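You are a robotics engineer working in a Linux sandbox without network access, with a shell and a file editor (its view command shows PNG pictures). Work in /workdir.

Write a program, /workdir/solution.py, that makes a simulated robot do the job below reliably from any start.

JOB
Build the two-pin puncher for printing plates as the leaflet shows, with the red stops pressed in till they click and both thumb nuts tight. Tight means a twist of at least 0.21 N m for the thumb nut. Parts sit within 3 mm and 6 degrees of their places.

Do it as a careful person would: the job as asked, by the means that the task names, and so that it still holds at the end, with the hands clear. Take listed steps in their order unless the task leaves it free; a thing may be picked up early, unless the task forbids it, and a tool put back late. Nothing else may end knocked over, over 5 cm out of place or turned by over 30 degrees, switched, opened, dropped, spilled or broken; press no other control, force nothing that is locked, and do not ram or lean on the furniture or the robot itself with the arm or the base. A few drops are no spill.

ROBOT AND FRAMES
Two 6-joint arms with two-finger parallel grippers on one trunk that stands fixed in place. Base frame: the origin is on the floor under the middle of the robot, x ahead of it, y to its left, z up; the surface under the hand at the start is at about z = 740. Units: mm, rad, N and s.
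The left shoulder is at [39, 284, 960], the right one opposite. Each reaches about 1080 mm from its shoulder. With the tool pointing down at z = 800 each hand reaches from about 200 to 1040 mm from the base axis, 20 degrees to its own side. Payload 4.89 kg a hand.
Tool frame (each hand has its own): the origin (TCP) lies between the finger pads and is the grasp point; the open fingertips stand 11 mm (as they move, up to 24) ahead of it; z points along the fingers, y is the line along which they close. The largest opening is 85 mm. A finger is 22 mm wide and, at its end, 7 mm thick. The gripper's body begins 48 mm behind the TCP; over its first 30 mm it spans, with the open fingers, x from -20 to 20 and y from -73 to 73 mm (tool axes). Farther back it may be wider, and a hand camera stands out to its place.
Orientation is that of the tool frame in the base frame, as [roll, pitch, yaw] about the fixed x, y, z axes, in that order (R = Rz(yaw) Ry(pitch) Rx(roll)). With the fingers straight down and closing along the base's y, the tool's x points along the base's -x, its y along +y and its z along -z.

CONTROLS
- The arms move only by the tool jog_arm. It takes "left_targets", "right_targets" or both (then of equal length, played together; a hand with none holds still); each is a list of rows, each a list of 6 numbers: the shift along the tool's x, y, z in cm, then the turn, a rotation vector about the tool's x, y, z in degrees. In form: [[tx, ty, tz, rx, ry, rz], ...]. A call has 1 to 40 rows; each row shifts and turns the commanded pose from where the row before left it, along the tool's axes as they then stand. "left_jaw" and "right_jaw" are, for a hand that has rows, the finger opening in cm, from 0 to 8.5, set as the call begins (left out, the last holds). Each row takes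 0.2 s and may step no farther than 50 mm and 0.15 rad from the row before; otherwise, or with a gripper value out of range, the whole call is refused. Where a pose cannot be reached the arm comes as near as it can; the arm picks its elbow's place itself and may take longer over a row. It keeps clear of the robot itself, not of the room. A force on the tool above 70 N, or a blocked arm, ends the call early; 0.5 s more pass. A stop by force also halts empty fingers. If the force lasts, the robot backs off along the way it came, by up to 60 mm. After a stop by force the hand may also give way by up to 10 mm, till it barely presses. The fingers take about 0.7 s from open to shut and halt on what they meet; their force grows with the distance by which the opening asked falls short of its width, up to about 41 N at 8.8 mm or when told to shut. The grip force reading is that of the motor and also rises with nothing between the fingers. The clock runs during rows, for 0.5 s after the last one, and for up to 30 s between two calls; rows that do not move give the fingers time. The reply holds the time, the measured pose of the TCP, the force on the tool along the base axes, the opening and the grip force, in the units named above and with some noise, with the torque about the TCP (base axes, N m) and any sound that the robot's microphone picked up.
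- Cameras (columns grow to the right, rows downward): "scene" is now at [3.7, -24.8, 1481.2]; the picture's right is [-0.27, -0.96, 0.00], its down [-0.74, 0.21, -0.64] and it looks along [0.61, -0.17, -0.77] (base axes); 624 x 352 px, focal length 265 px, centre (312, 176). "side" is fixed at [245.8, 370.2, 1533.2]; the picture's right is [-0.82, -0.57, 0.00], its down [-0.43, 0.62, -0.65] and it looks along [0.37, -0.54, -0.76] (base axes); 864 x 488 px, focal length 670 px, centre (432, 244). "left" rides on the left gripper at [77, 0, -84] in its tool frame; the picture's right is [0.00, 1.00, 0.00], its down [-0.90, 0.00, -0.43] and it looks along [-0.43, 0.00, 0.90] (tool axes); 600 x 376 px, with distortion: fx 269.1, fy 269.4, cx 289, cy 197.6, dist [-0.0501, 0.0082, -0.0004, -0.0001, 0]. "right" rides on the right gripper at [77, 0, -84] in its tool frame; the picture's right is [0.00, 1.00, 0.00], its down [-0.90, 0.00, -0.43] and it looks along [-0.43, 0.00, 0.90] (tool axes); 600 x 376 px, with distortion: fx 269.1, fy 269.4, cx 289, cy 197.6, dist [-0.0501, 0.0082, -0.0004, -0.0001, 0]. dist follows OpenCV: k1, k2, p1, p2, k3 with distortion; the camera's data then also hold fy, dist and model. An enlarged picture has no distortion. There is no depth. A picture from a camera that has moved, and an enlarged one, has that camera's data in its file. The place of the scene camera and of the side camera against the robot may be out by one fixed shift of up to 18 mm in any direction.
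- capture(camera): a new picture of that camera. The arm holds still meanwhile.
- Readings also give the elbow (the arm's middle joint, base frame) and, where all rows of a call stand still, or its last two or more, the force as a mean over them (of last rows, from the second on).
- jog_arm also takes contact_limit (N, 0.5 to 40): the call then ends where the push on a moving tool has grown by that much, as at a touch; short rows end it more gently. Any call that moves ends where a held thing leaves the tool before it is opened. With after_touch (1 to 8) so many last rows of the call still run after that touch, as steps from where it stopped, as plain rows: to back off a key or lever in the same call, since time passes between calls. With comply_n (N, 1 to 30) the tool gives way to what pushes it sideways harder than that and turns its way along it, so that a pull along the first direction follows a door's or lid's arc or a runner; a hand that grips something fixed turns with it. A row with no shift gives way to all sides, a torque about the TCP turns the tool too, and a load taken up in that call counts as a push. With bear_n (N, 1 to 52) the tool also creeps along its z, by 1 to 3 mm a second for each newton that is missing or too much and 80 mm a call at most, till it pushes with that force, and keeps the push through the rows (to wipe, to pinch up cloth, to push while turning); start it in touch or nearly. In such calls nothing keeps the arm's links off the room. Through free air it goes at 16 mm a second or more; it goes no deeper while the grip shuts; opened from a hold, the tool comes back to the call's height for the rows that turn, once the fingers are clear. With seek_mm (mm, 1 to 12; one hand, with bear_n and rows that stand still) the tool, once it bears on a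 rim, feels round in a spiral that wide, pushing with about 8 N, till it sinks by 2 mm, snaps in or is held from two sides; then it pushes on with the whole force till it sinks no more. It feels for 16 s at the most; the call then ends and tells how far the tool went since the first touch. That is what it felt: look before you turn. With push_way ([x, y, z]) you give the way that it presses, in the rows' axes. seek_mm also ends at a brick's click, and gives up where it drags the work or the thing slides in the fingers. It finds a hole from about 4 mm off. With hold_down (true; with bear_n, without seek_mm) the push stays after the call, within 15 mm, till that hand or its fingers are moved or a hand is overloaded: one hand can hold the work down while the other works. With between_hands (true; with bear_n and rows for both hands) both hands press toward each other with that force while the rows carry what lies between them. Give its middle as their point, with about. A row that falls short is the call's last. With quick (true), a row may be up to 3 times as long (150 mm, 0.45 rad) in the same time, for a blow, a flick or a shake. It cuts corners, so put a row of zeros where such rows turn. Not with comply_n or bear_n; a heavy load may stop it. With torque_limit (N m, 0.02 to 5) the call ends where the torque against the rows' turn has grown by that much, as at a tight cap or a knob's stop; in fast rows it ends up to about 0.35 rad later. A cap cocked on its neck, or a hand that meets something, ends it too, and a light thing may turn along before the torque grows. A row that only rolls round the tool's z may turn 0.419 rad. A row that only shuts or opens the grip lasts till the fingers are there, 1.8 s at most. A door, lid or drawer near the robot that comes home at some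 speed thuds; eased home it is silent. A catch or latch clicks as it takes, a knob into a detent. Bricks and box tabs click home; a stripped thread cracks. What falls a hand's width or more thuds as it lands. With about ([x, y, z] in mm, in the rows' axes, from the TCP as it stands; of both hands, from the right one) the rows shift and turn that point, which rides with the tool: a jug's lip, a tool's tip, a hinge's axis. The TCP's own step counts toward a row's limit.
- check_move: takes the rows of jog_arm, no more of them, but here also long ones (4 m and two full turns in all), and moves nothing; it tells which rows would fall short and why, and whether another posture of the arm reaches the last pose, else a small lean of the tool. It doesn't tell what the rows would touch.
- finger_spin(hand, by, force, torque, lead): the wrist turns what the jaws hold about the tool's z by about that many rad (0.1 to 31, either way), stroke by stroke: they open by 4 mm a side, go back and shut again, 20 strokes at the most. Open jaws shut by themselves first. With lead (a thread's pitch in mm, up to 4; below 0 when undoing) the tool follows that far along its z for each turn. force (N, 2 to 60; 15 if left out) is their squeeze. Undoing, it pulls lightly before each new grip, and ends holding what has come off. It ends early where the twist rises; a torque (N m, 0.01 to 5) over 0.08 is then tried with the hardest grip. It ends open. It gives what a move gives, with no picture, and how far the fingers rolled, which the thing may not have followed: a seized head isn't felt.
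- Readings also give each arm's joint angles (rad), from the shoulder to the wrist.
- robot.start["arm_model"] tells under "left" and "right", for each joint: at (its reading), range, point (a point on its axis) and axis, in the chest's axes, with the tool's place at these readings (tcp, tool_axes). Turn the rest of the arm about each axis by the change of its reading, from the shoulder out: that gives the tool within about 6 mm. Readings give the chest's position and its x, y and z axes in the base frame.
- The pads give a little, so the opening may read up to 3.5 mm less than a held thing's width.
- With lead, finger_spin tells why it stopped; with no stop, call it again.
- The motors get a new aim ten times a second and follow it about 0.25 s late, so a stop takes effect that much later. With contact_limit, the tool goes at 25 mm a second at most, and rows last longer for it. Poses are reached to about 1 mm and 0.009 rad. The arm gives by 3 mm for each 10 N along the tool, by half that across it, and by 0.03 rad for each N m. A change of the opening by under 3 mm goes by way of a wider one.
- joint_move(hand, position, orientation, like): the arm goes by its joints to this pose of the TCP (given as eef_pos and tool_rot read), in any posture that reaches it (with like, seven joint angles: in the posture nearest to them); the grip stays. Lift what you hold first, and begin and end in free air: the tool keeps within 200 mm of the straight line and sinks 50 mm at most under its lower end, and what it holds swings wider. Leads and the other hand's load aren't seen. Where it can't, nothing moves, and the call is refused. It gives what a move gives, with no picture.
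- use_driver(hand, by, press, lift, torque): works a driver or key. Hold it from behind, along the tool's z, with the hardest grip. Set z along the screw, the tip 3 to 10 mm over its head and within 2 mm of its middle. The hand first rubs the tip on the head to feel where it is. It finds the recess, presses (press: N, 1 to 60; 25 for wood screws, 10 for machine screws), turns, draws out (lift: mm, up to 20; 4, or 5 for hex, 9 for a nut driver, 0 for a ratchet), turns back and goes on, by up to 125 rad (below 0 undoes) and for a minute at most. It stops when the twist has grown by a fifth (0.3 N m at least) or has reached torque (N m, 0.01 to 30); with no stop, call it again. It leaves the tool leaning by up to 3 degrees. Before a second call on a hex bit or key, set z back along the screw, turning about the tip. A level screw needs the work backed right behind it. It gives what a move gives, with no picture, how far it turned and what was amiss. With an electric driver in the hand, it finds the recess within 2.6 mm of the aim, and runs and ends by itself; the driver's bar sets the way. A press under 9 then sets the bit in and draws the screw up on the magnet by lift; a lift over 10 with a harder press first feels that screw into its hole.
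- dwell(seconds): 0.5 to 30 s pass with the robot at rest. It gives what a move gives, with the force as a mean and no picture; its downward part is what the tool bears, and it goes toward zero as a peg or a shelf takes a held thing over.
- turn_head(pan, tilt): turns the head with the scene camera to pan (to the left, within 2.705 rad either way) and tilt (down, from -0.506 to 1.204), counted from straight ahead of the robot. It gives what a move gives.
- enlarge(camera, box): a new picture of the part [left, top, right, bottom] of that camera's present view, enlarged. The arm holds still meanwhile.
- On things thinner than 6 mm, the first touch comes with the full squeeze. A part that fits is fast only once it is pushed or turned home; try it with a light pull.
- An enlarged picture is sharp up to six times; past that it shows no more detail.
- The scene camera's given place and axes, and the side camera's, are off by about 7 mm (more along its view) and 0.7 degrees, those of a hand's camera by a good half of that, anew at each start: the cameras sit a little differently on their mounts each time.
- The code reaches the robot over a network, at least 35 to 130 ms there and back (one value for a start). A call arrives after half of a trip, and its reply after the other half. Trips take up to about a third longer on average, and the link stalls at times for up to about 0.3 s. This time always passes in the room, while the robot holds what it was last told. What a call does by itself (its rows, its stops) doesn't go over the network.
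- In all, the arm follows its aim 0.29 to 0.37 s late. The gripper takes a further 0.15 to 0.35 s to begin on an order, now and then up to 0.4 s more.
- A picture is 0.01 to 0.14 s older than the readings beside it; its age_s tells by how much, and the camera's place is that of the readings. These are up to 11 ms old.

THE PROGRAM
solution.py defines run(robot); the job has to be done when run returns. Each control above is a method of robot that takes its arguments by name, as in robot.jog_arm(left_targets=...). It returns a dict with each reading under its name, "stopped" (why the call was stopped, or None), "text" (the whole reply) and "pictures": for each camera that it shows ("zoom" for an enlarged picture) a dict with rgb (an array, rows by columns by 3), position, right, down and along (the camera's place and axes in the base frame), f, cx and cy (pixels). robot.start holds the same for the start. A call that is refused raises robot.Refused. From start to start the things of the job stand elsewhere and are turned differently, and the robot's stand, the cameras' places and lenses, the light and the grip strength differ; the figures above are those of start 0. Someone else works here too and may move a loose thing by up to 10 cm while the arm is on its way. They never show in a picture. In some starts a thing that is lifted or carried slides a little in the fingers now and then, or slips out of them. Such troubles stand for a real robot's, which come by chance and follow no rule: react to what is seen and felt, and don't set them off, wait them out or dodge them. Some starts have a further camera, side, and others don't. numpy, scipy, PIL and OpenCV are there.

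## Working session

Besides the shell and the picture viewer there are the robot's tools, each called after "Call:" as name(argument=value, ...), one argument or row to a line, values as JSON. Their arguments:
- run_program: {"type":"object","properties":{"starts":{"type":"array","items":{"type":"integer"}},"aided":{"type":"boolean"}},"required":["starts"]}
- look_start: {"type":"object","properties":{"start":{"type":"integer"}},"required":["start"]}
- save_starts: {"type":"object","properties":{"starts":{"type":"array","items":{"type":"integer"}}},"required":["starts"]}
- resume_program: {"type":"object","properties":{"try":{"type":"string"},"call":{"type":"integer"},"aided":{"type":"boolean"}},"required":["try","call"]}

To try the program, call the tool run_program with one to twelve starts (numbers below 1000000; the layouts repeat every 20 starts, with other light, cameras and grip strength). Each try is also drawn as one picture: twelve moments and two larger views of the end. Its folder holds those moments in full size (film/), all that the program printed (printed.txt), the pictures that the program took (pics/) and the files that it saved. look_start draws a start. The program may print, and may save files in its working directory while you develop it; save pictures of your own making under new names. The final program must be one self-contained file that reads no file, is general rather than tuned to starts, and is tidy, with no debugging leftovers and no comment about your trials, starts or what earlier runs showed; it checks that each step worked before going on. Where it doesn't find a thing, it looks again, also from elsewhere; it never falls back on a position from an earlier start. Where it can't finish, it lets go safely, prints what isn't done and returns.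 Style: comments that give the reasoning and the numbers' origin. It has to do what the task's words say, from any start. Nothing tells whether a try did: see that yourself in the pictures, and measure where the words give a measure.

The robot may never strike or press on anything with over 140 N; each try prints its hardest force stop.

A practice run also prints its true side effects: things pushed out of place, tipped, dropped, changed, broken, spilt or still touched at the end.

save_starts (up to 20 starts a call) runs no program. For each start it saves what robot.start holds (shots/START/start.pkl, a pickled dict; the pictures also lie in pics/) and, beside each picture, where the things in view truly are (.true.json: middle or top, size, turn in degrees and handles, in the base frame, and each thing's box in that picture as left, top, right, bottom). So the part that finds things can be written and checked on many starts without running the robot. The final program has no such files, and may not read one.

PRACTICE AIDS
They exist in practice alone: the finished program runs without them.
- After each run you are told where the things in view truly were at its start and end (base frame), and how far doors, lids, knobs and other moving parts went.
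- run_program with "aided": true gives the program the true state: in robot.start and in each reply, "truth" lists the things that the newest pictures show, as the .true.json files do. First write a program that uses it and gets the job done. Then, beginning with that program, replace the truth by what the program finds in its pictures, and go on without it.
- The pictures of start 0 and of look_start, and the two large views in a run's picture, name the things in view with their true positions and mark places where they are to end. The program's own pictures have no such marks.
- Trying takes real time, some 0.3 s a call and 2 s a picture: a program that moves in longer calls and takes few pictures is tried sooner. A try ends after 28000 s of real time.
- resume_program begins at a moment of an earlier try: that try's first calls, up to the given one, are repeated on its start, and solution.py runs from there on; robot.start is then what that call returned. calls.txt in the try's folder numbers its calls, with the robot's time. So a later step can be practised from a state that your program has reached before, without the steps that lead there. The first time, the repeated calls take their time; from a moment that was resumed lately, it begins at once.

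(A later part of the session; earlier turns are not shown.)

```bash
cd /workdir; cat src/30_view.py src/40_hand.py
```

```text
# ------------------------------------------------------ pictures and fits
# A "body" is a list of (shape, pose in the body's frame).

def tint_and_light(rgb):
    """The tint, as log(green / red) and log(green / blue), which shadows leave alone."""
    level = np.log(cv2.GaussianBlur(rgb.astype(np.float32), (0, 0), 1) + 6)
    return level[..., 1:2] - level[..., ::2], level[..., 1]


def table_tint(rgb):
    """The green table's tint for one camera, from a wide picture that it fills."""
    tint = tint_and_light(rgb)[0].reshape(-1, 2)
    return np.median(tint[(tint.min(1) > 0.02) & (tint.sum(1) > 0.12)], 0)


def colour_masks(rgb, green):
    """Sort the pixels by colour.

    Colours are counted from the table's, which takes out the camera's cast and
    exposure. The middles were measured on the parts; the table itself scatters
    by 0.02, and anything grey lies 0.2 from it.
    """
    tint, light = tint_and_light(rgb)
    tint = tint - green
    table, grey = norm(tint) < 0.075, norm(tint - (-0.14, -0.15)) < 0.11
    light = light - np.median(light[table] if table.any() else light)
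    masks = {'table': table,
             'grey': grey,
             'black': grey & (light < -0.1),
             'white': grey & (light > 0.15),
             'blue': norm(tint - (-0.03, -0.29)) < 0.08,
             'wood': norm(tint - (-0.43, 0.24)) < 0.16,
             'card': norm(tint - (-0.31, 0.1)) < 0.05,
             'red': (tint[..., 0] < -0.7) & (abs(tint[..., 1]) < 0.25),
             'yellow': (tint[..., 1] > 0.45) | (tint[..., 1] > 0.1) & (tint[..., 0] > -0.28) & (light > 0.2)}
    # Seen from straight above, a nut glares white.
    masks['brass'] = masks['yellow'] | masks['white'] & (light > 0.35)
    return masks


class View:
    """One enlarged, and so undistorted, picture with its camera's pose."""

    def __init__(self, picture, tcp, mount, green):
        self.rgb, self.f, self.tcp, self.green = picture['rgb'], picture['f'], tcp, green
        self.place(mount)
        self.centre = np.array([picture['cx'], picture['cy']]) - 0.5
        self.size = np.array(self.rgb.shape[1::-1])

    @cached_property
    def colours(self):
        return colour_masks(self.rgb, self.green)

    @property
    @lru_cache(4)  # they are large, so only the last few views keep theirs
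    def gradients(self):
        # The root lifts the dark tones, where the die and the base have their edges.
        smooth = cv2.GaussianBlur(16 * np.sqrt(self.rgb.astype(np.float32) + 8), (0, 0), 1)
        return [cv2.Sobel(smooth, -1, *d, scale=1 / 8) for d in ((1, 0), (0, 1))]

    def steepness(self):
        return np.hypot(*map(norm, self.gradients))

    @cached_property
    def faint(self):
        """The least slope that is an edge; most of any picture is plain, so its median is the grain."""
        return max(1.0, 3 * np.median(self.steepness()))

    def place(self, mount):
        self.mount, self.camera = mount, self.tcp @ mount
        self.eye = self.camera[:3, 3]

    def reduced(self, by):
        cx, cy = by * (self.centre + 0.5)
        rgb = cv2.resize(self.rgb, None, fx=by, fy=by, interpolation=cv2.INTER_AREA)
        return View({'rgb': rgb, 'f': by * self.f, 'cx': cx, 'cy': cy}, self.tcp, self.mount, self.green)

    def project(self, points):
        q = apply(inv(self.camera), points)
        return self.f * q[..., :2] / np.maximum(q[..., 2:], 1) + self.centre

    def on_level(self, uv, z):
        """Where the rays through pixels meet the level z."""
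        xy = (np.asarray(uv, float) - self.centre) / self.f
        ray = np.concatenate([xy, np.ones_like(xy[..., :1])], -1) @ self.camera[:3, :3].T
        return self.eye + ray * (z - self.eye[2]) / np.minimum(ray[..., 2:], -1e-3)

    def spread(self, image, corner, cell, shape):
        """An image of this view's size, laid out on a level grid that begins at `corner`."""
        q = apply(inv(self.camera), corner + cell * np.array([EY, EX, 0 * EZ]))
        K = np.array([[self.f, 0, self.centre[0]], [0, self.f, self.centre[1]], [0, 0, 1]])
        return cv2.warpPerspective(image.astype(np.float32), K @ np.c_[q[0] - q[2], q[1] - q[2], q[2]], shape[::-1],
                                   flags=cv2.WARP_INVERSE_MAP | cv2.INTER_LINEAR)

    def inside(self, uv, border=2):
        return ((uv >= border) & (uv < self.size - border - 1)).all(-1)

    def pixels_per_mm(self, point):
        return self.f / max(apply(inv(self.camera), point)[2], 1)

    @staticmethod
    def sample(image, uv):
        uv = np.atleast_2d(uv).astype(np.float32)
        grid = uv if uv.ndim == 3 else uv[None]
        out = cv2.remap(image, grid[..., 0], grid[..., 1], cv2.INTER_LINEAR,
                        borderMode=cv2.BORDER_REPLICATE)
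        return out if uv.ndim == 3 else out[0]

    def hidden(self, points, solids, grown=-0.15):
        hidden = np.zeros(len(points), bool)
        for shape, T in solids:
            hidden |= shape.hides(apply(inv(T), points), apply(inv(T), self.eye), grown)
        return hidden

    def edges(self, body, T, cover=()):
        """The body's visible edge points, their pixels and their normals there."""
        solids = [(shape, T @ L) for shape, L in body]
        found = []
        for shape, S in solids:
            points, ways, tests = shape.outline(apply(inv(S), self.eye))
            found.append((apply(S, points), ways @ S[:3, :3].T, apply(S, tests)))
        points, ways, tests = (np.vstack(a) for a in zip(*found))
        uv = self.project(points)
        seen = self.inside(uv) & ~self.hidden(tests, solids) & ~self.hidden(tests, cover, 0.5)
        along = unit(self.project(points + 0.1 * ways) - uv)
        return points[seen], uv[seen], np.c_[-along[:, 1], along[:, 0]][seen]

    def away_from_edges(self, solids, by):
        """An image that is 0 within `by` mm of the solids' edges and 1 elsewhere."""
        image = np.ones(self.rgb.shape[:2], np.float32)
        for shape, T in solids:
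            if self.inside(self.project(T[:3, 3]), -self.size).all():
                scale = self.pixels_per_mm(T[:3, 3])
                _, uv, normals = self.edges([(shape, np.eye(4))], T, [s for s in solids if s[1] is not T])
                along = (2 if shape.boxes else 0.6) * scale * normals[:, ::-1] * (1, -1)
                strokes = np.round(np.stack([uv - along, uv + along], 1)).astype(np.int32)
                cv2.polylines(image, list(strokes), False, 0, int(np.ceil(2 * by * scale)))
        return image

    def silhouette(self, hulls, grown):
        """A mask of what convex clouds of points cover, and `grown` mm more."""
        mask = np.zeros(self.rgb.shape[:2], np.uint8)
        for hull in hulls:
            uv = self.project(hull)
            if self.inside(uv, -150).any():
                outline = cv2.convexHull(np.round(uv).astype(np.int32))
                cv2.fillConvexPoly(mask, outline, 1)
                cv2.polylines(mask, [outline], True, 1, int(np.clip(2 * grown * self.pixels_per_mm(hull[0]), 1, 50)))
        return mask > 0

    def slope(self, uv, normals):
        """The change of colour across each edge, at a row of pixels per edge."""
        nx, ny = normals.T[..., None, None].astype(np.float32)
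        gx, gy = (self.sample(gradient, uv) for gradient in self.gradients)
        return norm(gx * nx + gy * ny)

    def nearest_edges(self, uv, normals, reach):
        """How far along each normal the best edge lies; NaN where there is none."""
        if not len(uv):
            return np.zeros(0)
        steps = np.arange(-reach - 0.5, reach + 0.51, 0.5)
        g = self.slope(uv[:, None] + steps[:, None] * normals[:, None], normals)
        mid = g[:, 1:-1]
        peak = (mid > g[:, :-2]) & (mid >= g[:, 2:]) & (mid > self.faint)
        merit = peak * np.minimum(mid, 4 * self.faint) * np.exp(-(steps[1:-1] / reach) ** 2)
        i, row = merit.argmax(1) + 1, np.arange(len(uv))
        a, b, c = g[row, i - 1], g[row, i], g[row, i + 1]
        offset = steps[i] + 0.25 * (a - c) / np.minimum(a - 2 * b + c, -1e-6)
        return np.where(peak.any(1), offset, np.nan)

    def best_shift(self, uv, normals, reach):
        """The shift of an outline, in pixels, that lays it on the most edges."""
        pick = slice(None, None, max(1, len(uv) // 250))
        uv, normals, best = uv[pick], normals[pick], np.zeros(2)
        step = max(1.0, reach / 24)
        for span, by in ((reach, step), (step, step / 3)):
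            axis = np.arange(-span, span + by / 2, by)
            shifts = best + np.stack(np.meshgrid(axis, axis), -1).reshape(-1, 2)
            g = self.slope(uv[:, None] + shifts, normals)
            merit = (g / (g + 3 * self.faint)).mean(0)
            best = shifts[merit.argmax()]
        return best, merit.max()


ON_TABLE = np.eye(6)[[0, 1, 5]]
SLIDE_FLAT = np.eye(6)[:2]
SLIDE = np.eye(6)[:3]


def robust_step(J, miss, scale):
    """Solve J step = miss, with little heed to rows that are off by more than `scale`."""
    step = np.zeros(J.shape[1])
    for _ in range(8):
        w = 1 / (1 + ((miss - J @ step) / scale) ** 2)
        step = np.linalg.solve(J.T @ (w[:, None] * J) + 0.02 * np.eye(len(step)), J.T @ (w * miss))
    return step


def fit_edges(views, edges, T, freedoms, search, widest):
    """Move a thing along the given twists till its `edges(view, T)` lie on the pictures'.

    With `search` (mm) it first tries all places that far along the first two
    twists. Returns the pose and the share of the edges that the pictures show,
    in the direction where that is least: a plate's long sides alone don't tell
    where it is.
    """
    def match(view, reach):
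        scale = view.pixels_per_mm(T[:3, 3])
        points, uv, normals = edges(view, T)
        moved = [view.project(points + 1e-3 * (t[:3] + np.cross(t[3:], points - T[:3, 3]))) for t in freedoms]
        J = ((np.array(moved) - view.project(points)) * normals).sum(-1).T * 1e3
        return J / scale, view.nearest_edges(uv, normals, max(1.5, reach * scale)) / scale, normals

    points, uv, normals = edges(views[0], T)
    if search and len(points) >= 12:
        shift, _ = views[0].best_shift(uv, normals, search * views[0].pixels_per_mm(T[:3, 3]))
        mid = points.mean(0)
        J = views[0].project(mid + freedoms[:2, :3]) - views[0].project(mid)
        T = shifted(T, np.linalg.solve(J.T, shift) @ freedoms[:2, :3])
    # The last reach is under a chamfer's width, so that its two edges aren't mixed up.
    for reach in [r for r in (8.0, 5.0, 3.0, 2.0, 1.4, 1.0, 0.6, 0.4, 0.3) if r <= widest]:
        J, miss, normals = (np.concatenate(a) for a in zip(*(match(view, reach) for view in views)))
        seen = np.isfinite(miss)
        if seen.sum() < 12:
            return T, 0.0
        T = twisted(T, robust_step(J[seen], miss[seen], reach / 3) @ freedoms)
    shown, wanted = normals[seen].T @ normals[seen], normals.T @ normals + np.eye(2)
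    return T, np.linalg.eigvals(np.linalg.solve(wanted, shown)).real.min()


def fit(view, body, T, freedoms, search=0.0, cover=()):
    """Fit a body that the `cover` solids may hide; a long one may be turned by 2 degrees."""
    widest = 5 if body[0][0].boxes else 2
    return fit_edges([view], lambda v, S: v.edges(body, S, cover), T, freedoms, search, widest)

# -------------------------------------------------------------- the hands

class Trouble(Exception):
    """A step didn't go as planned; the message says what was seen."""


def tip_lead(opening):
    """How far the fingertips stand ahead of the TCP (found by touching the table)."""
    return float(np.interp(opening, (0, 16, 30, 43, 56, 70, 85), (23.8, 24.1, 23.6, 22.2, 19.8, 16.2, 11)))


def stated_mount():
    """The hand camera in the tool frame, as the robot's description gives it."""
    c, s = np.cos(np.radians(25.5)), np.sin(np.radians(25.5))
    mount = pose((77, 0, -84))
    mount[:3, :3] = np.array([[0, 1, 0], [-c, 0, -s], [-s, 0, c]]).T
    return mount


def rows_between(poses):
    moves = [inv(A) @ B for A, B in zip(poses, poses[1:])]
    return [[*(M[:3, 3] / 10).tolist(), *np.degrees(turn_between(np.eye(4), M)).tolist()] for M in moves]


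class Hand:
    """One arm with its gripper and camera.

    Rows move the commanded pose, which no reading tells and which is truer than
    any one reading. So it is kept here as `aim`, with its variance as `doubt`.
    """

    STILL = [[0.0] * 6]

    def __init__(self, robot, side):
        self.robot, self.side, self.reply = robot, side, robot.start
        self.outward = 1 if side == 'left' else -1
        self.mount, self.calibrated = stated_mount(), False
        self.aim, self.doubt = self.tcp, 0.1
        self.load, self.heard, self.survey = None, '', []
        picture = robot.start['pictures'][side]
        self.frame = np.array(picture['rgb'].shape[1::-1])
        self.focal, self.middle = picture['f'], np.array([picture['cx'], picture['cy']])
        self.green = table_tint(picture['rgb'])
        model = robot.start['arm_model'][side]
        p, across = np.array(model['point']), np.array(model['axis'][1])
        self.shoulder = p[0] + robot.start['chest position']
        self.stretch = norm(np.cross(p[3] - p[1], across)) + norm(np.cross(p[4] - p[3], across))
        self.wrist_aside = (p[5] - p[0]) @ across
        self.wrist_link = abs((p[6] - p[5]) @ model['axis'][5])
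        self.wrist_to_tcp = abs((model['tcp'] - p[5]) @ model['axis'][6])

    # Readings

    def read(self, name):
        return self.reply[f'{self.side}_{name}']

    @property
    def tcp(self):
        return pose(self.read('eef_pos'), Rotation.from_euler('xyz', self.read('tool_rot')).as_rotvec())

    @property
    def opening(self):
        return self.read('grip_width')

    @property
    def clicked(self):
        """A stop snaps as it goes home and pops if it is pulled out again."""
        return self.heard.rfind('snap') > self.heard.rfind('pop')

    # Reach

    def heading(self, T):
        """The direction of the upright plane in which the arm works at this pose."""
        wrist = T[:3, 3] - self.wrist_to_tcp * T[:3, 2] - self.shoulder
        aside = np.clip(self.wrist_aside / norm(wrist[:2]), -1, 1)
        return np.arctan2(wrist[1], wrist[0]) - np.arcsin(aside)

    def yaw(self, T):
        """The hand's yaw, counted the way round that the last joint can go."""
        return self.heading(T) + self.twist(T)

    def wrist(self, T):
        """Where the three joints of the wrist are at this pose, from the hand inward."""
        cos, sin = np.cos(self.heading(T)), np.sin(self.heading(T))
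        out, up = unit(np.array([T[0, 2] * cos + T[1, 2] * sin, T[2, 2]]))
        links = [self.wrist_to_tcp * T[:3, 2], self.wrist_link * np.array([-up * cos, -up * sin, out]),
                 self.wrist_aside * np.array([-sin, cos, 0])]
        return T[:3, 3] - np.cumsum(links, 0)

    def twist(self, T):
        return wrap(np.arctan2(T[1, 1], T[0, 1]) - np.pi / 2 - self.heading(T))

    def spare_reach(self, T):
        """How many mm the arm has left at this pose; below 0 it can't get there."""
        span = norm(self.wrist(T)[2] - self.shoulder)
        # The last joint ends at 3.05 rad, and the elbow folds no closer than 130 mm.
        return self.stretch - span if abs(self.twist(T)) < 2.85 and span > 160 else -100.0

    def can_go(self, *goals):
        """Ask the robot, which also knows where it would run into itself."""
        path = self.way(goals, 60)
        rows = rows_between([self.aim] + path[::-(len(path) // 40 + 1)][::-1])
        return 'fall short' not in self.robot.check_move(**{f'{self.side}_targets': rows})['text']

    # Moving

    def call(self, control, **arguments):
        self.reply = getattr(self.robot, control)(**arguments)
        if 'commanded pose is now the measured one' in (self.reply['stopped'] or ''):
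            self.aim, self.doubt = self.tcp, 0.1
        trace(self, control, arguments)
        self.heard += self.reply.get('heard') or ''
        if self.load and ('left the tool' in (self.reply['stopped'] or '')
                          or self.opening < self.load.width / 2):
            lost, self.load = self.load, None
            self.aim, self.doubt = self.tcp, 1.0
            raise Trouble(f'the {lost.kind.name} slipped out of the {self.side} hand')
        return self.reply['stopped']

    def jog(self, rows, jaw=None, **options):
        if jaw is not None:
            options[f'{self.side}_jaw'] = float(np.clip(jaw / 10, 0, 8.5))
        return self.call('jog_arm', **{f'{self.side}_targets': rows}, **options)

    def between(self, A, B, step):
        """Poses from A to B, at most `step` mm and 0.14 rad apart."""
        spin = self.yaw(B) - self.yaw(A)
        tip = turn_between(A, pose(rotvec=spin * -EZ) @ B)
        way = B[:3, 3] - A[:3, 3]
        n = int(np.ceil(max(norm(way) / step, np.hypot(spin, norm(tip)) / 0.14, 1e-6)))
        return [twisted(twisted(A, np.r_[way, tip] * t), np.r_[0, 0, 0, spin * t * EZ])
                for t in np.arange(1, n + 1) / n]

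    def way(self, goals, step):
        """Poses through all the goals, with a rest at sharp corners, which the lagging arm would cut."""
        path, going = [self.aim], np.zeros(3)
        for goal in goals:
            if not np.allclose(goal, path[-1], atol=1e-4):
                before, going = going, unit(goal[:3, 3] - path[-1][:3, 3])
                rests = 1 if before.any() and before @ going < 0.6 else 0
                path += [path[-1]] * rests + self.between(path[-1], goal, step)
        return path[1:] + path[-1:]

    def follow(self, poses, jaw=None, **options):
        """Play one row for each pose; tells why the arm stopped, if it did."""
        start = self.aim
        for i in range(0, len(poses), 40):
            path = [self.aim] + poses[i:i + 40]
            self.aim = path[-1]
            try:
                stopped = self.jog(rows_between(path), jaw, **options)
            except self.robot.Refused:
                self.aim = path[0]
                raise
            if stopped and "on the row's line" in stopped:
                self.aim = min(path, key=lambda T: norm(T[:3, 3] - self.tcp[:3, 3]))
                self.doubt += 0.05
            if stopped:
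                return stopped
        steps = norm(np.diff([T[:3, 3] for T in [start] + poses], axis=0))
        if steps.max() > 0.01 and 'contact_limit' not in options:
            self.correct_aim(steps[steps > 0.01][-1], steps.sum())

    def correct_aim(self, last_step, length):
        """Weigh the reading against the reckoned aim, as a Kalman filter does.

        The tool scatters about its aim by 0.45 mm after a row of 1 mm and by
        1 mm after a long one. Tool angles are read to 0.001 rad, which makes
        the reckoning less sure with each mm travelled.
        """
        miss = self.tcp[:3, 3] - self.aim[:3, 3]
        if norm(miss) > 7 or norm(turn_between(self.aim, self.tcp)) > 0.03:
            self.aim, self.doubt = self.tcp, 1.0
            return
        self.doubt += 0.005 + (0.001 * length) ** 2
        gain = self.doubt / (self.doubt + np.interp(last_step, (1, 20), (0.45, 1.0)) ** 2)
        self.aim, self.doubt = shifted(self.aim, gain * miss), (1 - gain) * self.doubt

    def go(self, *goals, step=40, jaw=None):
        """Go through free air, and wait till the arm is steady enough for a picture."""
        for _ in range(2):
            goal = goals[-1]
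            stopped = self.follow(self.way(goals, step) + [goal] * 2, jaw)
            miss = norm(self.tcp[:3, 3] - goal[:3, 3])
            if stopped or miss < 7:
                break
            goals = [goal]
        if stopped or miss > 8:
            raise Trouble(f'the {self.side} hand stopped {miss:.0f} mm short ({stopped})')

    def settle(self, goal):
        """Come down to a pose with care, the last 4 mm in short rows."""
        for above, step in ((4, 20), (2, 1), (0, 1)):
            self.go(shifted(goal, above * EZ), step=step)
            if norm(self.read('contact_force')) > 8:  # the heaviest part weighs 4 N
                raise Trouble(f'the {self.side} hand touches something on its way down')

    def feel(self, goal, limit, step=1.0):
        """Go slowly toward a pose; true if a touch ended the move."""
        return bool(self.follow(self.way([goal], step), contact_limit=limit))

    def rise(self, by, step=5):
        self.go(shifted(self.aim, by * EZ), step=step)

    def set_jaw(self, opening):
        # The gripper begins up to 0.75 s late and then needs up to 0.7 s.
        self.jog(self.STILL * 6, opening)

    def seek(self, force, width):
        """Bear straight down and feel round for a hole."""
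        way = (self.tcp[:3, :3].T @ -EZ).tolist()
        if not self.jog(self.STILL * 5, bear_n=force, push_way=way, seek_mm=width):
            self.aim, self.doubt = self.tcp, 4.0

    # Seeing

    def look(self, points, margin=12.0):
        """An enlarged picture that takes in these points and `margin` mm around them."""
        q = apply(inv(self.tcp @ self.mount), np.atleast_2d(points))
        depth = np.maximum(q[:, 2:], 20)
        uv, pad = self.focal * q[:, :2] / depth + self.middle, self.focal * margin / depth
        low, high = (uv - pad).min(0), (uv + pad).max(0)
        # Past six times a picture shows no more detail.
        size = self.frame * np.clip(((high - low) / self.frame).max(), 1 / 6, 1)
        corner = np.clip((low + high - size) / 2, 0, self.frame - size)
        return self.enlarge([*corner, *(corner + size)])

    def enlarge(self, box):
        reply = self.robot.enlarge(camera=self.side, box=[int(round(b)) for b in box])
        # The place given with a picture is less true than the tool's reading.
        view = View(reply['pictures']['zoom'], self.tcp, self.mount, self.green)
        trace_view(self, reply)
        return view
```

```bash
cd /workdir; cat src/50_calib.py src/55_find.py src/56_fallen.py src/57_room.py src/58_load.py
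```

```text
def calibrate(views, mount, body, T, known):
    """Find how a camera truly sits on its hand, from pictures of one resting body.

    One mount and, unless it is `known`, one place of the body on the table have
    to explain all the views. At first they disagree by many mm, so each is
    fitted on its own to learn which pixels show which edge. Returns the mount,
    the body's pose and the median miss in mm.
    """
    def varied(x):
        return mount @ pose(x[:3], x[3:6] / 300), T if known else twisted(T, x[6:] * (1, 1, 0.01) @ ON_TABLE)

    def misses(x):
        tried, S = varied(x)
        out = []
        for view, (points, uv, normals) in zip(views, matches):
            view.place(tried)
            out.append(((uv - view.project(apply(S, points))) * normals).sum(1)
                       / view.pixels_per_mm(S[:3, 3]))
        return np.concatenate(out)

    def merit(depth):
        for view in views:
            view.place(mount @ pose(depth * EZ))
        return sum(v.best_shift(*v.edges(body, T)[1:], 16 * v.pixels_per_mm(T[:3, 3]))[1] for v in views)

    # The camera is off most along its view, which changes the size of what it sees.
    mount = mount @ pose(max(np.arange(-15, 16, 3), key=merit) * EZ)
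    for search, reach in ((16, 1.5), (6, 1.0), (0, 0.8), (0, 0.5), (0, 0.4), (0, 0.4)):
        matches = []
        for view in views:
            view.place(mount)
            S = T
            if search:
                S = fit(view, body, S, ON_TABLE, search)[0]
                S = fit(view, body, S, np.eye(6)[[0, 1, 2, 5]])[0]
            points, uv, normals = view.edges(body, S)
            offset = view.nearest_edges(uv, normals, max(1.5, reach * view.pixels_per_mm(S[:3, 3])))
            ok = np.isfinite(offset)
            matches.append((apply(inv(S), points[ok]), (uv + offset[:, None] * normals)[ok], normals[ok]))
        for scale in (3 * reach, reach / 3) if search else (reach / 3,):
            miss = misses(np.zeros(9))
            J = np.array([miss - misses(0.01 * x) for x in np.eye(9)]).T / 0.01
            mount, T = varied(robust_step(J, miss, scale))
    return mount, T, np.median(abs(misses(np.zeros(9))))

# ---------------------------------------------------------- finding things

def stencils(shape, cell, yaw):
    """Weights for a shape's widest top face and for a band round it, on a level grid."""
    n = int((shape.radius + 10) / cell)
    xy = cell * np.stack(np.mgrid[-n:n + 1, -n:n + 1], -1) @ upright((0, 0, 0), yaw)[:2, :2]
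    if shape.boxes:
        out = (abs(xy) - shape.boxes[0][:2]).max(-1)
        # A knob or a stud hides some of both.
        counts = np.all([norm(xy - p[:2]) > p[2] + 8 for p in shape.posts], 0)
    else:
        out = norm(xy) - shape.radius
        counts = np.all([norm(xy) > h[2] + 1 for h in shape.holes], 0)
    face = counts * np.clip(0.5 - (out + 1) / cell, 0, 1)
    band = counts * np.clip(1.5 - abs(out - 1.5 - cell) / cell, 0, 1)
    return face / face.sum(), band / band.sum()


def best_of(views, shape, poses):
    """Of a long thing's possible poses the one that its edges and holes bear out, made finer."""
    def shown(view):
        return view.inside(view.project(apply(poses[0], shape.outline(1e3 * EZ)[0]))).mean()

    best = sorted(views, key=shown)[::-1][:2]
    ways = [[fit(view, [(shape, np.eye(4))], T, ON_TABLE, 8) for view in best] for T in poses]
    return max(ways, key=lambda fits: sum(share for _, share in fits))[0][0]


def sweep(views, kind, area, taken=()):
    """Where things of this kind stand between two corners, the surest first.

    All pictures are laid out at the height of its top face. There they agree:
    the face has its colour and a band round it the ground's. The band counts
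    twice, so the rim of something larger or a picture on a leaflet scores little.
    Places within the `taken` solids are left out.
    """
    shape = kind.shape
    cell = 4.0 if shape.boxes else 2.0
    size = tuple(np.ceil((area[1] - area[0]) / cell).astype(int))
    corner = np.r_[area[0], kind.foot + shape.face]
    sums = sum(v.spread(np.dstack([v.colours[kind.colour], v.colours[kind.ground], np.ones_like(v.colours['table'])]),
                        corner, cell, size) for v in views)
    shares = cv2.split(sums / np.maximum(sums[..., 2:], 0.5))
    best, yaws = np.zeros(size), np.zeros(size)
    for yaw in np.radians(np.arange(0, 180, 2.5)) if shape.boxes else [0.0]:
        face, band = (cv2.filter2D(share, -1, weights, borderType=cv2.BORDER_CONSTANT)
                      for share, weights in zip(shares, stencils(shape, cell, yaw)))
        score = face * band ** 2
        yaws[score > best] = yaw
        best = np.maximum(best, score)
    found = []
    while best.max() > kind.least:
        at = np.unravel_index(best.argmax(), size)
        T = upright((*(corner[:2] + cell * np.array(at)), kind.foot), yaws[at])
        if all(other.distance(apply(inv(S), [T[:3, 3] + 15 * EZ]))[0] > 6 for other, S in taken):
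            found.append(best_of(views, shape, [T, T @ HALF_TURN]) if shape.boxes else T)
        cv2.circle(best, (int(at[1]), int(at[0])), int(shape.radius / cell) + 4, 0, -1)
    return found

def postures(kind, propped):
    """Ways that a part may lie, close enough together for a fit to get from one to any other.

    Each is a yaw and a tilt about the part's x and y axes. A long part lies
    askew only if it is `propped` on something.
    """
    if kind.shape.boxes:
        # On its side the bar rests on the knob's rim, tilted by 73 degrees.
        rolls, pitches = ((0,), (-14, -7, 7, 14)) if kind is PLATE else ((-73, 0, 73), (-36, -18, 18, 36))
        tilts = [(roll, 0) for roll in rolls]
        if propped:
            tilts += [(-28, 0), (28, 0), *itertools.product(rolls, pitches)]
        ways = [(yaw, *tilt) for yaw in range(0, 180, 5) for tilt in tilts]
    else:
        step = 15 if kind is PIN else 30  # moves its ends by about 6 mm; lying flat, the usual way, gets twice as many
        ways = [(yaw, tilt, 0) for tilt in range(0, 91 if kind in EITHER_END_UP else 181, step)
                for yaw in np.arange(0, 359, step / (2 if tilt == 90 else np.sin(np.radians(tilt)) + 1e-6))]
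    return [pose(rotvec=turn) for turn in Rotation.from_euler('ZYX', np.array(ways)[:, [0, 2, 1]], True).as_rotvec()]


def tint_of(kind):
    """The colour that a part keeps from all sides and in the hand's shadow."""
    return {'black': 'grey', 'white': 'grey', 'yellow': 'brass'}.get(kind.colour, kind.colour)


def strays(views, kind, solids, others):
    """Spots where a part of this kind may have fallen, the likeliest first.

    Table, base and plate are plain, so edges that nothing known accounts for
    give a part away, the more so with its colour between them.
    """
    cell = 4.0
    size = tuple(np.ceil((AREA[1] - AREA[0]) / cell).astype(int))
    # Threads, coils, glints and the insides of holes have edges of their own.
    busy = [apply(T, hull) for shape, T in solids
            for hull in shape.hulls[len(shape.boxes):] + [circle(x, y, z, r)[0] for x, y, r, z, _ in shape.holes]]
    layers = []
    for view, other in zip(views, others):
        blur = 5 * view.pixels_per_mm(view.on_level(view.size / 2, TABLE))
        open_to_view = ~view.silhouette(busy, 3) & (cv2.dilate(np.uint8(other), None, iterations=8) == 0)
        edges = (view.steepness() > max(2 * view.faint, 5)) * view.away_from_edges(solids, 3) * open_to_view
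        edges = np.minimum(cv2.GaussianBlur(edges, (0, 0), blur), 0.25) * 4
        tint = cv2.GaussianBlur(np.float32(view.colours[tint_of(kind)] * open_to_view), (0, 0), blur)
        layers.append(np.dstack([edges, tint, np.ones_like(tint)]))
    best, heights = np.zeros(size), np.zeros(size)
    for z in TABLE + np.arange(10, 70, 10):
        edges, tint, count = cv2.split(sum(view.spread(layer, np.r_[AREA[0], z], cell, size)
                                           for view, layer in zip(views, layers)))
        score = edges * (tint + 0.05 * count) / np.maximum(count, 2) ** 2
        heights[score > best] = z
        best = np.maximum(best, score)
    spots = np.dstack([*(AREA[0, :, None, None] + cell * np.indices(size)), heights])
    found = []
    while best.max() > 0.1 and len(found) < 12:
        at = np.unravel_index(best.argmax(), size)
        found.append(np.r_[spots[at], best.max()])
        cv2.circle(best, (int(at[1]), int(at[0])), 6, 0, -1)
    return found


def posture(views, kind, spot, levels, solids):
    """How a part lies near `spot`, on one of the levels, by two close views; None if it isn't there.

    Each posture is slid over blurred copies of the views, and the best few are
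    fitted freely to the sharp ones. An edge that shows speaks for a pose and one
    that doesn't against it, so a nut's collar tells which way up it is. The edges
    of the known `solids` count for nothing.
    """
    shape, body = kind.shape, body_of(kind)
    grain = max(1.0, shape.radius / 30)  # a long part is sought more coarsely and further afield
    blurred = [view.reduced(0.8 / grain / view.pixels_per_mm(spot)) for view in views]
    strange = {view: view.away_from_edges(solids, 0.8) for view in views + blurred}
    tints = {view: view.colours[tint_of(kind)].astype(np.float32) for view in views + blurred}
    shifts = grain * grid(*2 * [np.arange(-21, 22, 1.5)], [0])

    def slid(T):
        merit, waist = 0, apply(T, shape.waist)
        for view in blurred:
            _, uv, normals = view.edges(body, T)
            if len(uv) < 12:
                return -np.inf, T
            every = len(uv) // 80 + 1
            by = view.project(waist + shifts) - view.project(waist)
            uv = uv[::every, None] + by
            normals = normals[::every]
            g = np.maximum(view.slope(uv, normals) - view.slope(uv, normals[:, ::-1] * (1, -1)), 0)
            tint = view.sample(tints[view], view.project(apply(T, shape.core))[:, None] + by).mean(0)
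            votes = view.sample(strange[view], uv) * (g / (g + 3 * view.faint) * (1 + tint) - 0.6)
            votes = every * votes.sum(0).reshape(29, 29)
            # The views may disagree by a step, as the level is not exact.
            merit += (cv2.dilate(votes, None) + 0.1 * votes).ravel()
        return merit.max(), shifted(T, shifts[merit.argmax()])

    def fitted(T):
        for widest in (8 if shape.boxes else 2, 1):
            T, share = fit_edges(views, lambda view, S: view.edges(body, S, solids), T, np.eye(6), 0, widest)
        evidence, tint = 0, 0
        for view in views:
            _, uv, normals = view.edges(body, T, solids)
            if len(uv):
                shown = np.isfinite(view.nearest_edges(uv, normals, max(1.0, 0.4 * view.pixels_per_mm(spot))))
                evidence += (view.sample(strange[view], uv) * (2 * shown - 1)).sum()
            tint += view.sample(tints[view], view.project(apply(T, shape.core))).mean() / len(views)
        DBG.append((round(evidence), round(share, 2), round(tint, 2), round(np.degrees(tilt_of(T))), np.round(apply(T, shape.height / 2 * EZ)), round(shape.lowest(T) - TABLE, 1), T))
        # Only a part that sits in a hole or on a stud can be inside another solid.
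        points = apply(T, np.vstack(shape.hulls))
        sunk = any(other.distance(apply(inv(S), points)).min() < -2.5 for other, S in solids)
        likely = share > (0.7 if shape.boxes else 0.45) and tint > 0.3 and shape.lowest(T) > TABLE - 3.5
        return (evidence * (1 - 0.4 * sunk) if likely else min(evidence, 0)), T

    def best(found, count):
        return sorted(found, key=lambda entry: -entry[0])[:count]

    def turned(T, turn):
        return T @ pose(shape.waist, turn) @ pose(-shape.waist)

    tried = [entry for R in postures(kind, len(levels) > 1)
             for entry in best((slid(shape.resting(R, (*spot[:2], z))) for z in levels[::2 if shape.boxes else 1]), 2)]
    # Only small features tell the two ends apart, and a fit may stick a few degrees off.
    ends = [0 * EZ] if kind in (*EITHER_END_UP, BAR) else [0 * EZ, np.pi * (EZ if kind is PLATE else EX)]
    found = best((fitted(turned(T, turn)) for _, T in best(tried, 16) for turn in ends), 3)
    nudges = 0.12 / grain * np.array([0 * EX, EX, -EX, EY, -EY])
    evidence, T = best(found + [fitted(turned(T, turn)) for _, T in found for turn in nudges], 1)[0]
    return at_rest(kind, T, solids) if evidence > 45 * grain else None


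def at_rest(kind, T, solids):
    """The pose put straight and on its floor, where it is that within the fit's error."""
    shape, waist, tilt = kind.shape, apply(T, kind.shape.waist), tilt_of(T)
    if kind in EITHER_END_UP and tilt > np.pi / 2:
        T, tilt = shape.flipped(T), np.pi - tilt
    off = round(tilt / (np.pi / 2)) * np.pi / 2 - tilt
    if abs(off) < np.radians(1.5 if shape.boxes else 6):
        T = twisted(T, np.r_[0, 0, 0, off * unit(np.cross(EZ, T[:3, 2]))])
    floors = [TABLE] + [S[2, 3] + other.face for other, S in solids
                        if other.boxes and other.distance(apply(inv(S), [waist]))[0] < shape.height]
    T = shifted(T, waist - apply(T, shape.waist))
    drop = min((shape.lowest(T) - floor for floor in floors), key=abs)
    return shifted(T, -drop * EZ) if abs(drop) < 2.5 else T

# --------------------------------------------------------- what is in the way

class Room:
    """The other things on the table, as far as the pictures can't rule them out.

    A ray that meets the table or a known part has gone through air, and things
    are solid from the table up. What no ray clears counts as 260 mm high, a
    little over the leaflets, which are the tallest things here.
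    """

    CELL, LEVELS = 5.0, np.arange(10, 260, 10)

    def __init__(self, views, solids):
        size = tuple(((AREA[1] - AREA[0]) / self.CELL).astype(int))

        def seen(masks, level):
            return np.any([view.spread(mask, np.r_[AREA[0], TABLE + level], self.CELL, size) > 0.9
                           for view, mask in zip(views, masks)], 0)

        def patches(*colours):
            """The broad areas of these colours, with what is printed or lies on them."""
            area = seen([sum(view.colours[colour] for colour in colours) for view in views], 0)
            area = cv2.morphologyEx(np.uint8(area), cv2.MORPH_CLOSE, np.ones((21, 21)))
            return cv2.dilate(cv2.morphologyEx(area, cv2.MORPH_OPEN, np.ones((15, 15))), np.ones((7, 7))) > 0

        known = [apply(T, shape.corners) for shape, T in solids]
        self.clear = [cv2.erode(np.uint8(view.colours['table'] | view.silhouette(known, 5)), None) for view in views]
        paper, brown = patches('white'), patches('card', 'wood')
        free = np.zeros(size, bool)
        free[:int(150 / self.CELL)] = True  # the floor between robot and table
        self.gaps, self.tops = [], np.full(size, TABLE, np.float32)
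        for level in self.LEVELS:
            # The leaflets lean away by 37 degrees; a cell for each level makes 27.
            free[1:] |= free[:-1] & paper[1:] & (level > 10)
            # What is brown, the card blank or the roller's tray, is under 70 mm high.
            free |= seen(self.clear, level) | brown & ~paper & (level > 70)
            self.gaps.append(self.distances(free))
            self.tops[~free] = TABLE + level + 10
        self.gaps = np.array(self.gaps + [np.full(size, 1e3, np.float32)])

    def distances(self, free):
        return self.CELL * (cv2.distanceTransform(np.uint8(free), cv2.DIST_L2, 5) - 0.5)

    def cells(self, points):
        cells = np.round((points[..., :2] - AREA[0]) / self.CELL).astype(int)
        return tuple(np.clip(cells, 0, np.array(self.tops.shape) - 1).T)

    def gap(self, points):
        """How far sideways each point is from anything that comes up to 10 mm under it."""
        level = np.clip((points[:, 2] - TABLE) / 10 - 2, 0, len(self.LEVELS)).astype(int)
        return self.gaps[(level, *self.cells(points))]

    def ground(self, solids, margin):
        """A map of how high everything stands, the solids too, widened by `margin`."""
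        ground = self.tops.copy()
        for hull in (apply(T, hull) for shape, T in solids for hull in shape.hulls):
            outline = cv2.convexHull(np.int32(np.transpose(self.cells(hull)[::-1])))
            ground = np.maximum(ground, cv2.fillConvexPoly(0 * ground, outline, float(hull[:, 2].max())))
        width = 2 * round(margin / self.CELL) + 1
        return cv2.dilate(ground, cv2.getStructuringElement(cv2.MORPH_ELLIPSE, (width, width)))

    def large_things(self):
        """For each view, a mask of the other things that are too large to be a small part."""
        masks = []
        for clear in self.clear:
            _, labels, stats, _ = cv2.connectedComponentsWithStats(cv2.morphologyEx(1 - clear, cv2.MORPH_OPEN, None))
            masks.append((labels > 0) & (stats[:, cv2.CC_STAT_AREA] > 3000)[labels])
        return masks


@lru_cache
def hand_hull(opening):
    """Slices of points through the fingers, the gripper and the camera, in the tool frame.

    A finger is 7 mm thick at its end and 24 from 22 mm up, where its links begin.
    """
    lead, pad = tip_lead(opening), opening / 2
    slices = [(0, 11, pad, pad + thick, lead - back)
              for back, thick in ((0, 7), (11, 7), (22, 24), (33, 24), (45, 33), (58, 38))]
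    slices += [(0, 20, 8, 73, -48), (0, 20, 8, 73, -65), (0, 40, 8, 60, -85), (0, 45, 8, 45, -120),
               (0, 50, 8, 50, -170), (85, 30, 4, 30, -65), (85, 30, 4, 30, -105)]
    return np.array([[(x + i * hx, side * y, z) for i in (-1, 0, 1) for side in (-1, 1)
                      for y in np.linspace(inner, outer, 4)] for x, hx, inner, outer, z in slices])


FINGER_SLICES = 6
# The undersides of the wrist's three housings; the last is the forearm's end, which needs twice the room.
WRIST_JOINTS = np.array([size * grid(np.linspace(-1, 1, 6), np.linspace(-1, 1, 4), [-1]) for size in (45, 50, 85)])


def outreach(hand, T, opening):
    """The slices of a hand at pose T, and those of the three joints of its wrist."""
    return np.vstack([apply(T, hand_hull(round(opening))), hand.wrist(T)[:, None] + WRIST_JOINTS])


def tip_height(T, opening):
    return apply(T, hand_hull(round(opening))[0])[:, 2].min()


def crowding(slices, room, solids, margin):
    """A cost that grows as slices come nearer than `margin` to anything, and jumps at a touch."""
    points = slices.reshape(-1, 3)
    gap = room.gap(points)
    for shape, T in solids:
        if norm(points - T[:3, 3]).min() < shape.radius + shape.height + margin:
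            gap = np.minimum(gap, shape.distance(apply(inv(T), points)))
    gap = gap.reshape(len(slices), -1).min(1)
    return (np.maximum(margin - gap, 0) ** 2 + 600 * (gap < 0.5)).sum()

class Load:
    """A held part, with its pose in the tool frame and its edges as first seen there."""

    def __init__(self, kind, width, view, T, cover):
        self.kind, self.width, self.origin, self.grip = kind, width, T, inv(view.tcp) @ T
        points, uv, normals = view.edges(body_of(kind), T, cover)
        scale = view.pixels_per_mm(T[:3, 3])
        offsets = view.nearest_edges(uv, normals, 0.5 * scale) / scale
        seen = np.isfinite(offsets)
        self.points, self.normals = apply(inv(T), points[seen]), normals[seen]
        self.offsets = self.normals * offsets[seen, None]

    def hull(self):
        """Points round the part, in the tool frame."""
        low, high = self.kind.shape.corners[[0, -1]]
        return apply(self.grip, grid(*(np.linspace(a, b, int((b - a) / 20) + 2) for a, b in zip(low, high))))

    def follow(self, view):
        """Allow for a slide in the fingers.

        The camera rides with the part, so its edges keep their pixels unless it
        slid. Depth is uncertain by half a mm, so a change in depth alone is ignored.
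        """
        def edges(view, T):
            points = apply(T, self.points)
            return points, view.project(points) + scale * self.offsets, self.normals

        before, axes = view.tcp @ self.grip, view.tcp[:3, :3].T
        scale = view.pixels_per_mm(before[:3, 3])
        # Between flat pads a part can tip only round the line of their closing; a knob can also turn.
        tipping = axes[1:3 if self.kind is BAR else 2]
        any_way = np.vstack([np.c_[axes, 0 * axes], np.c_[0 * tipping, tipping]])
        downward = np.c_[[EZ, axes[1]], np.zeros((2, 3))]
        # Its weight pulls it down, so that account wins unless another fits clearly better.
        T, share = fit_edges([view], edges, before, downward, 10, 1)
        other, better = fit_edges([view], edges, before, any_way, 7, 3)
        if better > share + 0.08:
            T, share = other, better
        note('INHAND', (inv(view.tcp) @ T - self.grip)[:3, 3], np.degrees(turn_between(self.grip, inv(view.tcp) @ T))[1:], round(share, 2))
        if share > 0.45 and np.percentile(norm(edges(view, T)[1] - edges(view, before)[1]), 80) > 0.4 * scale:
            self.grip = inv(view.tcp) @ T
```

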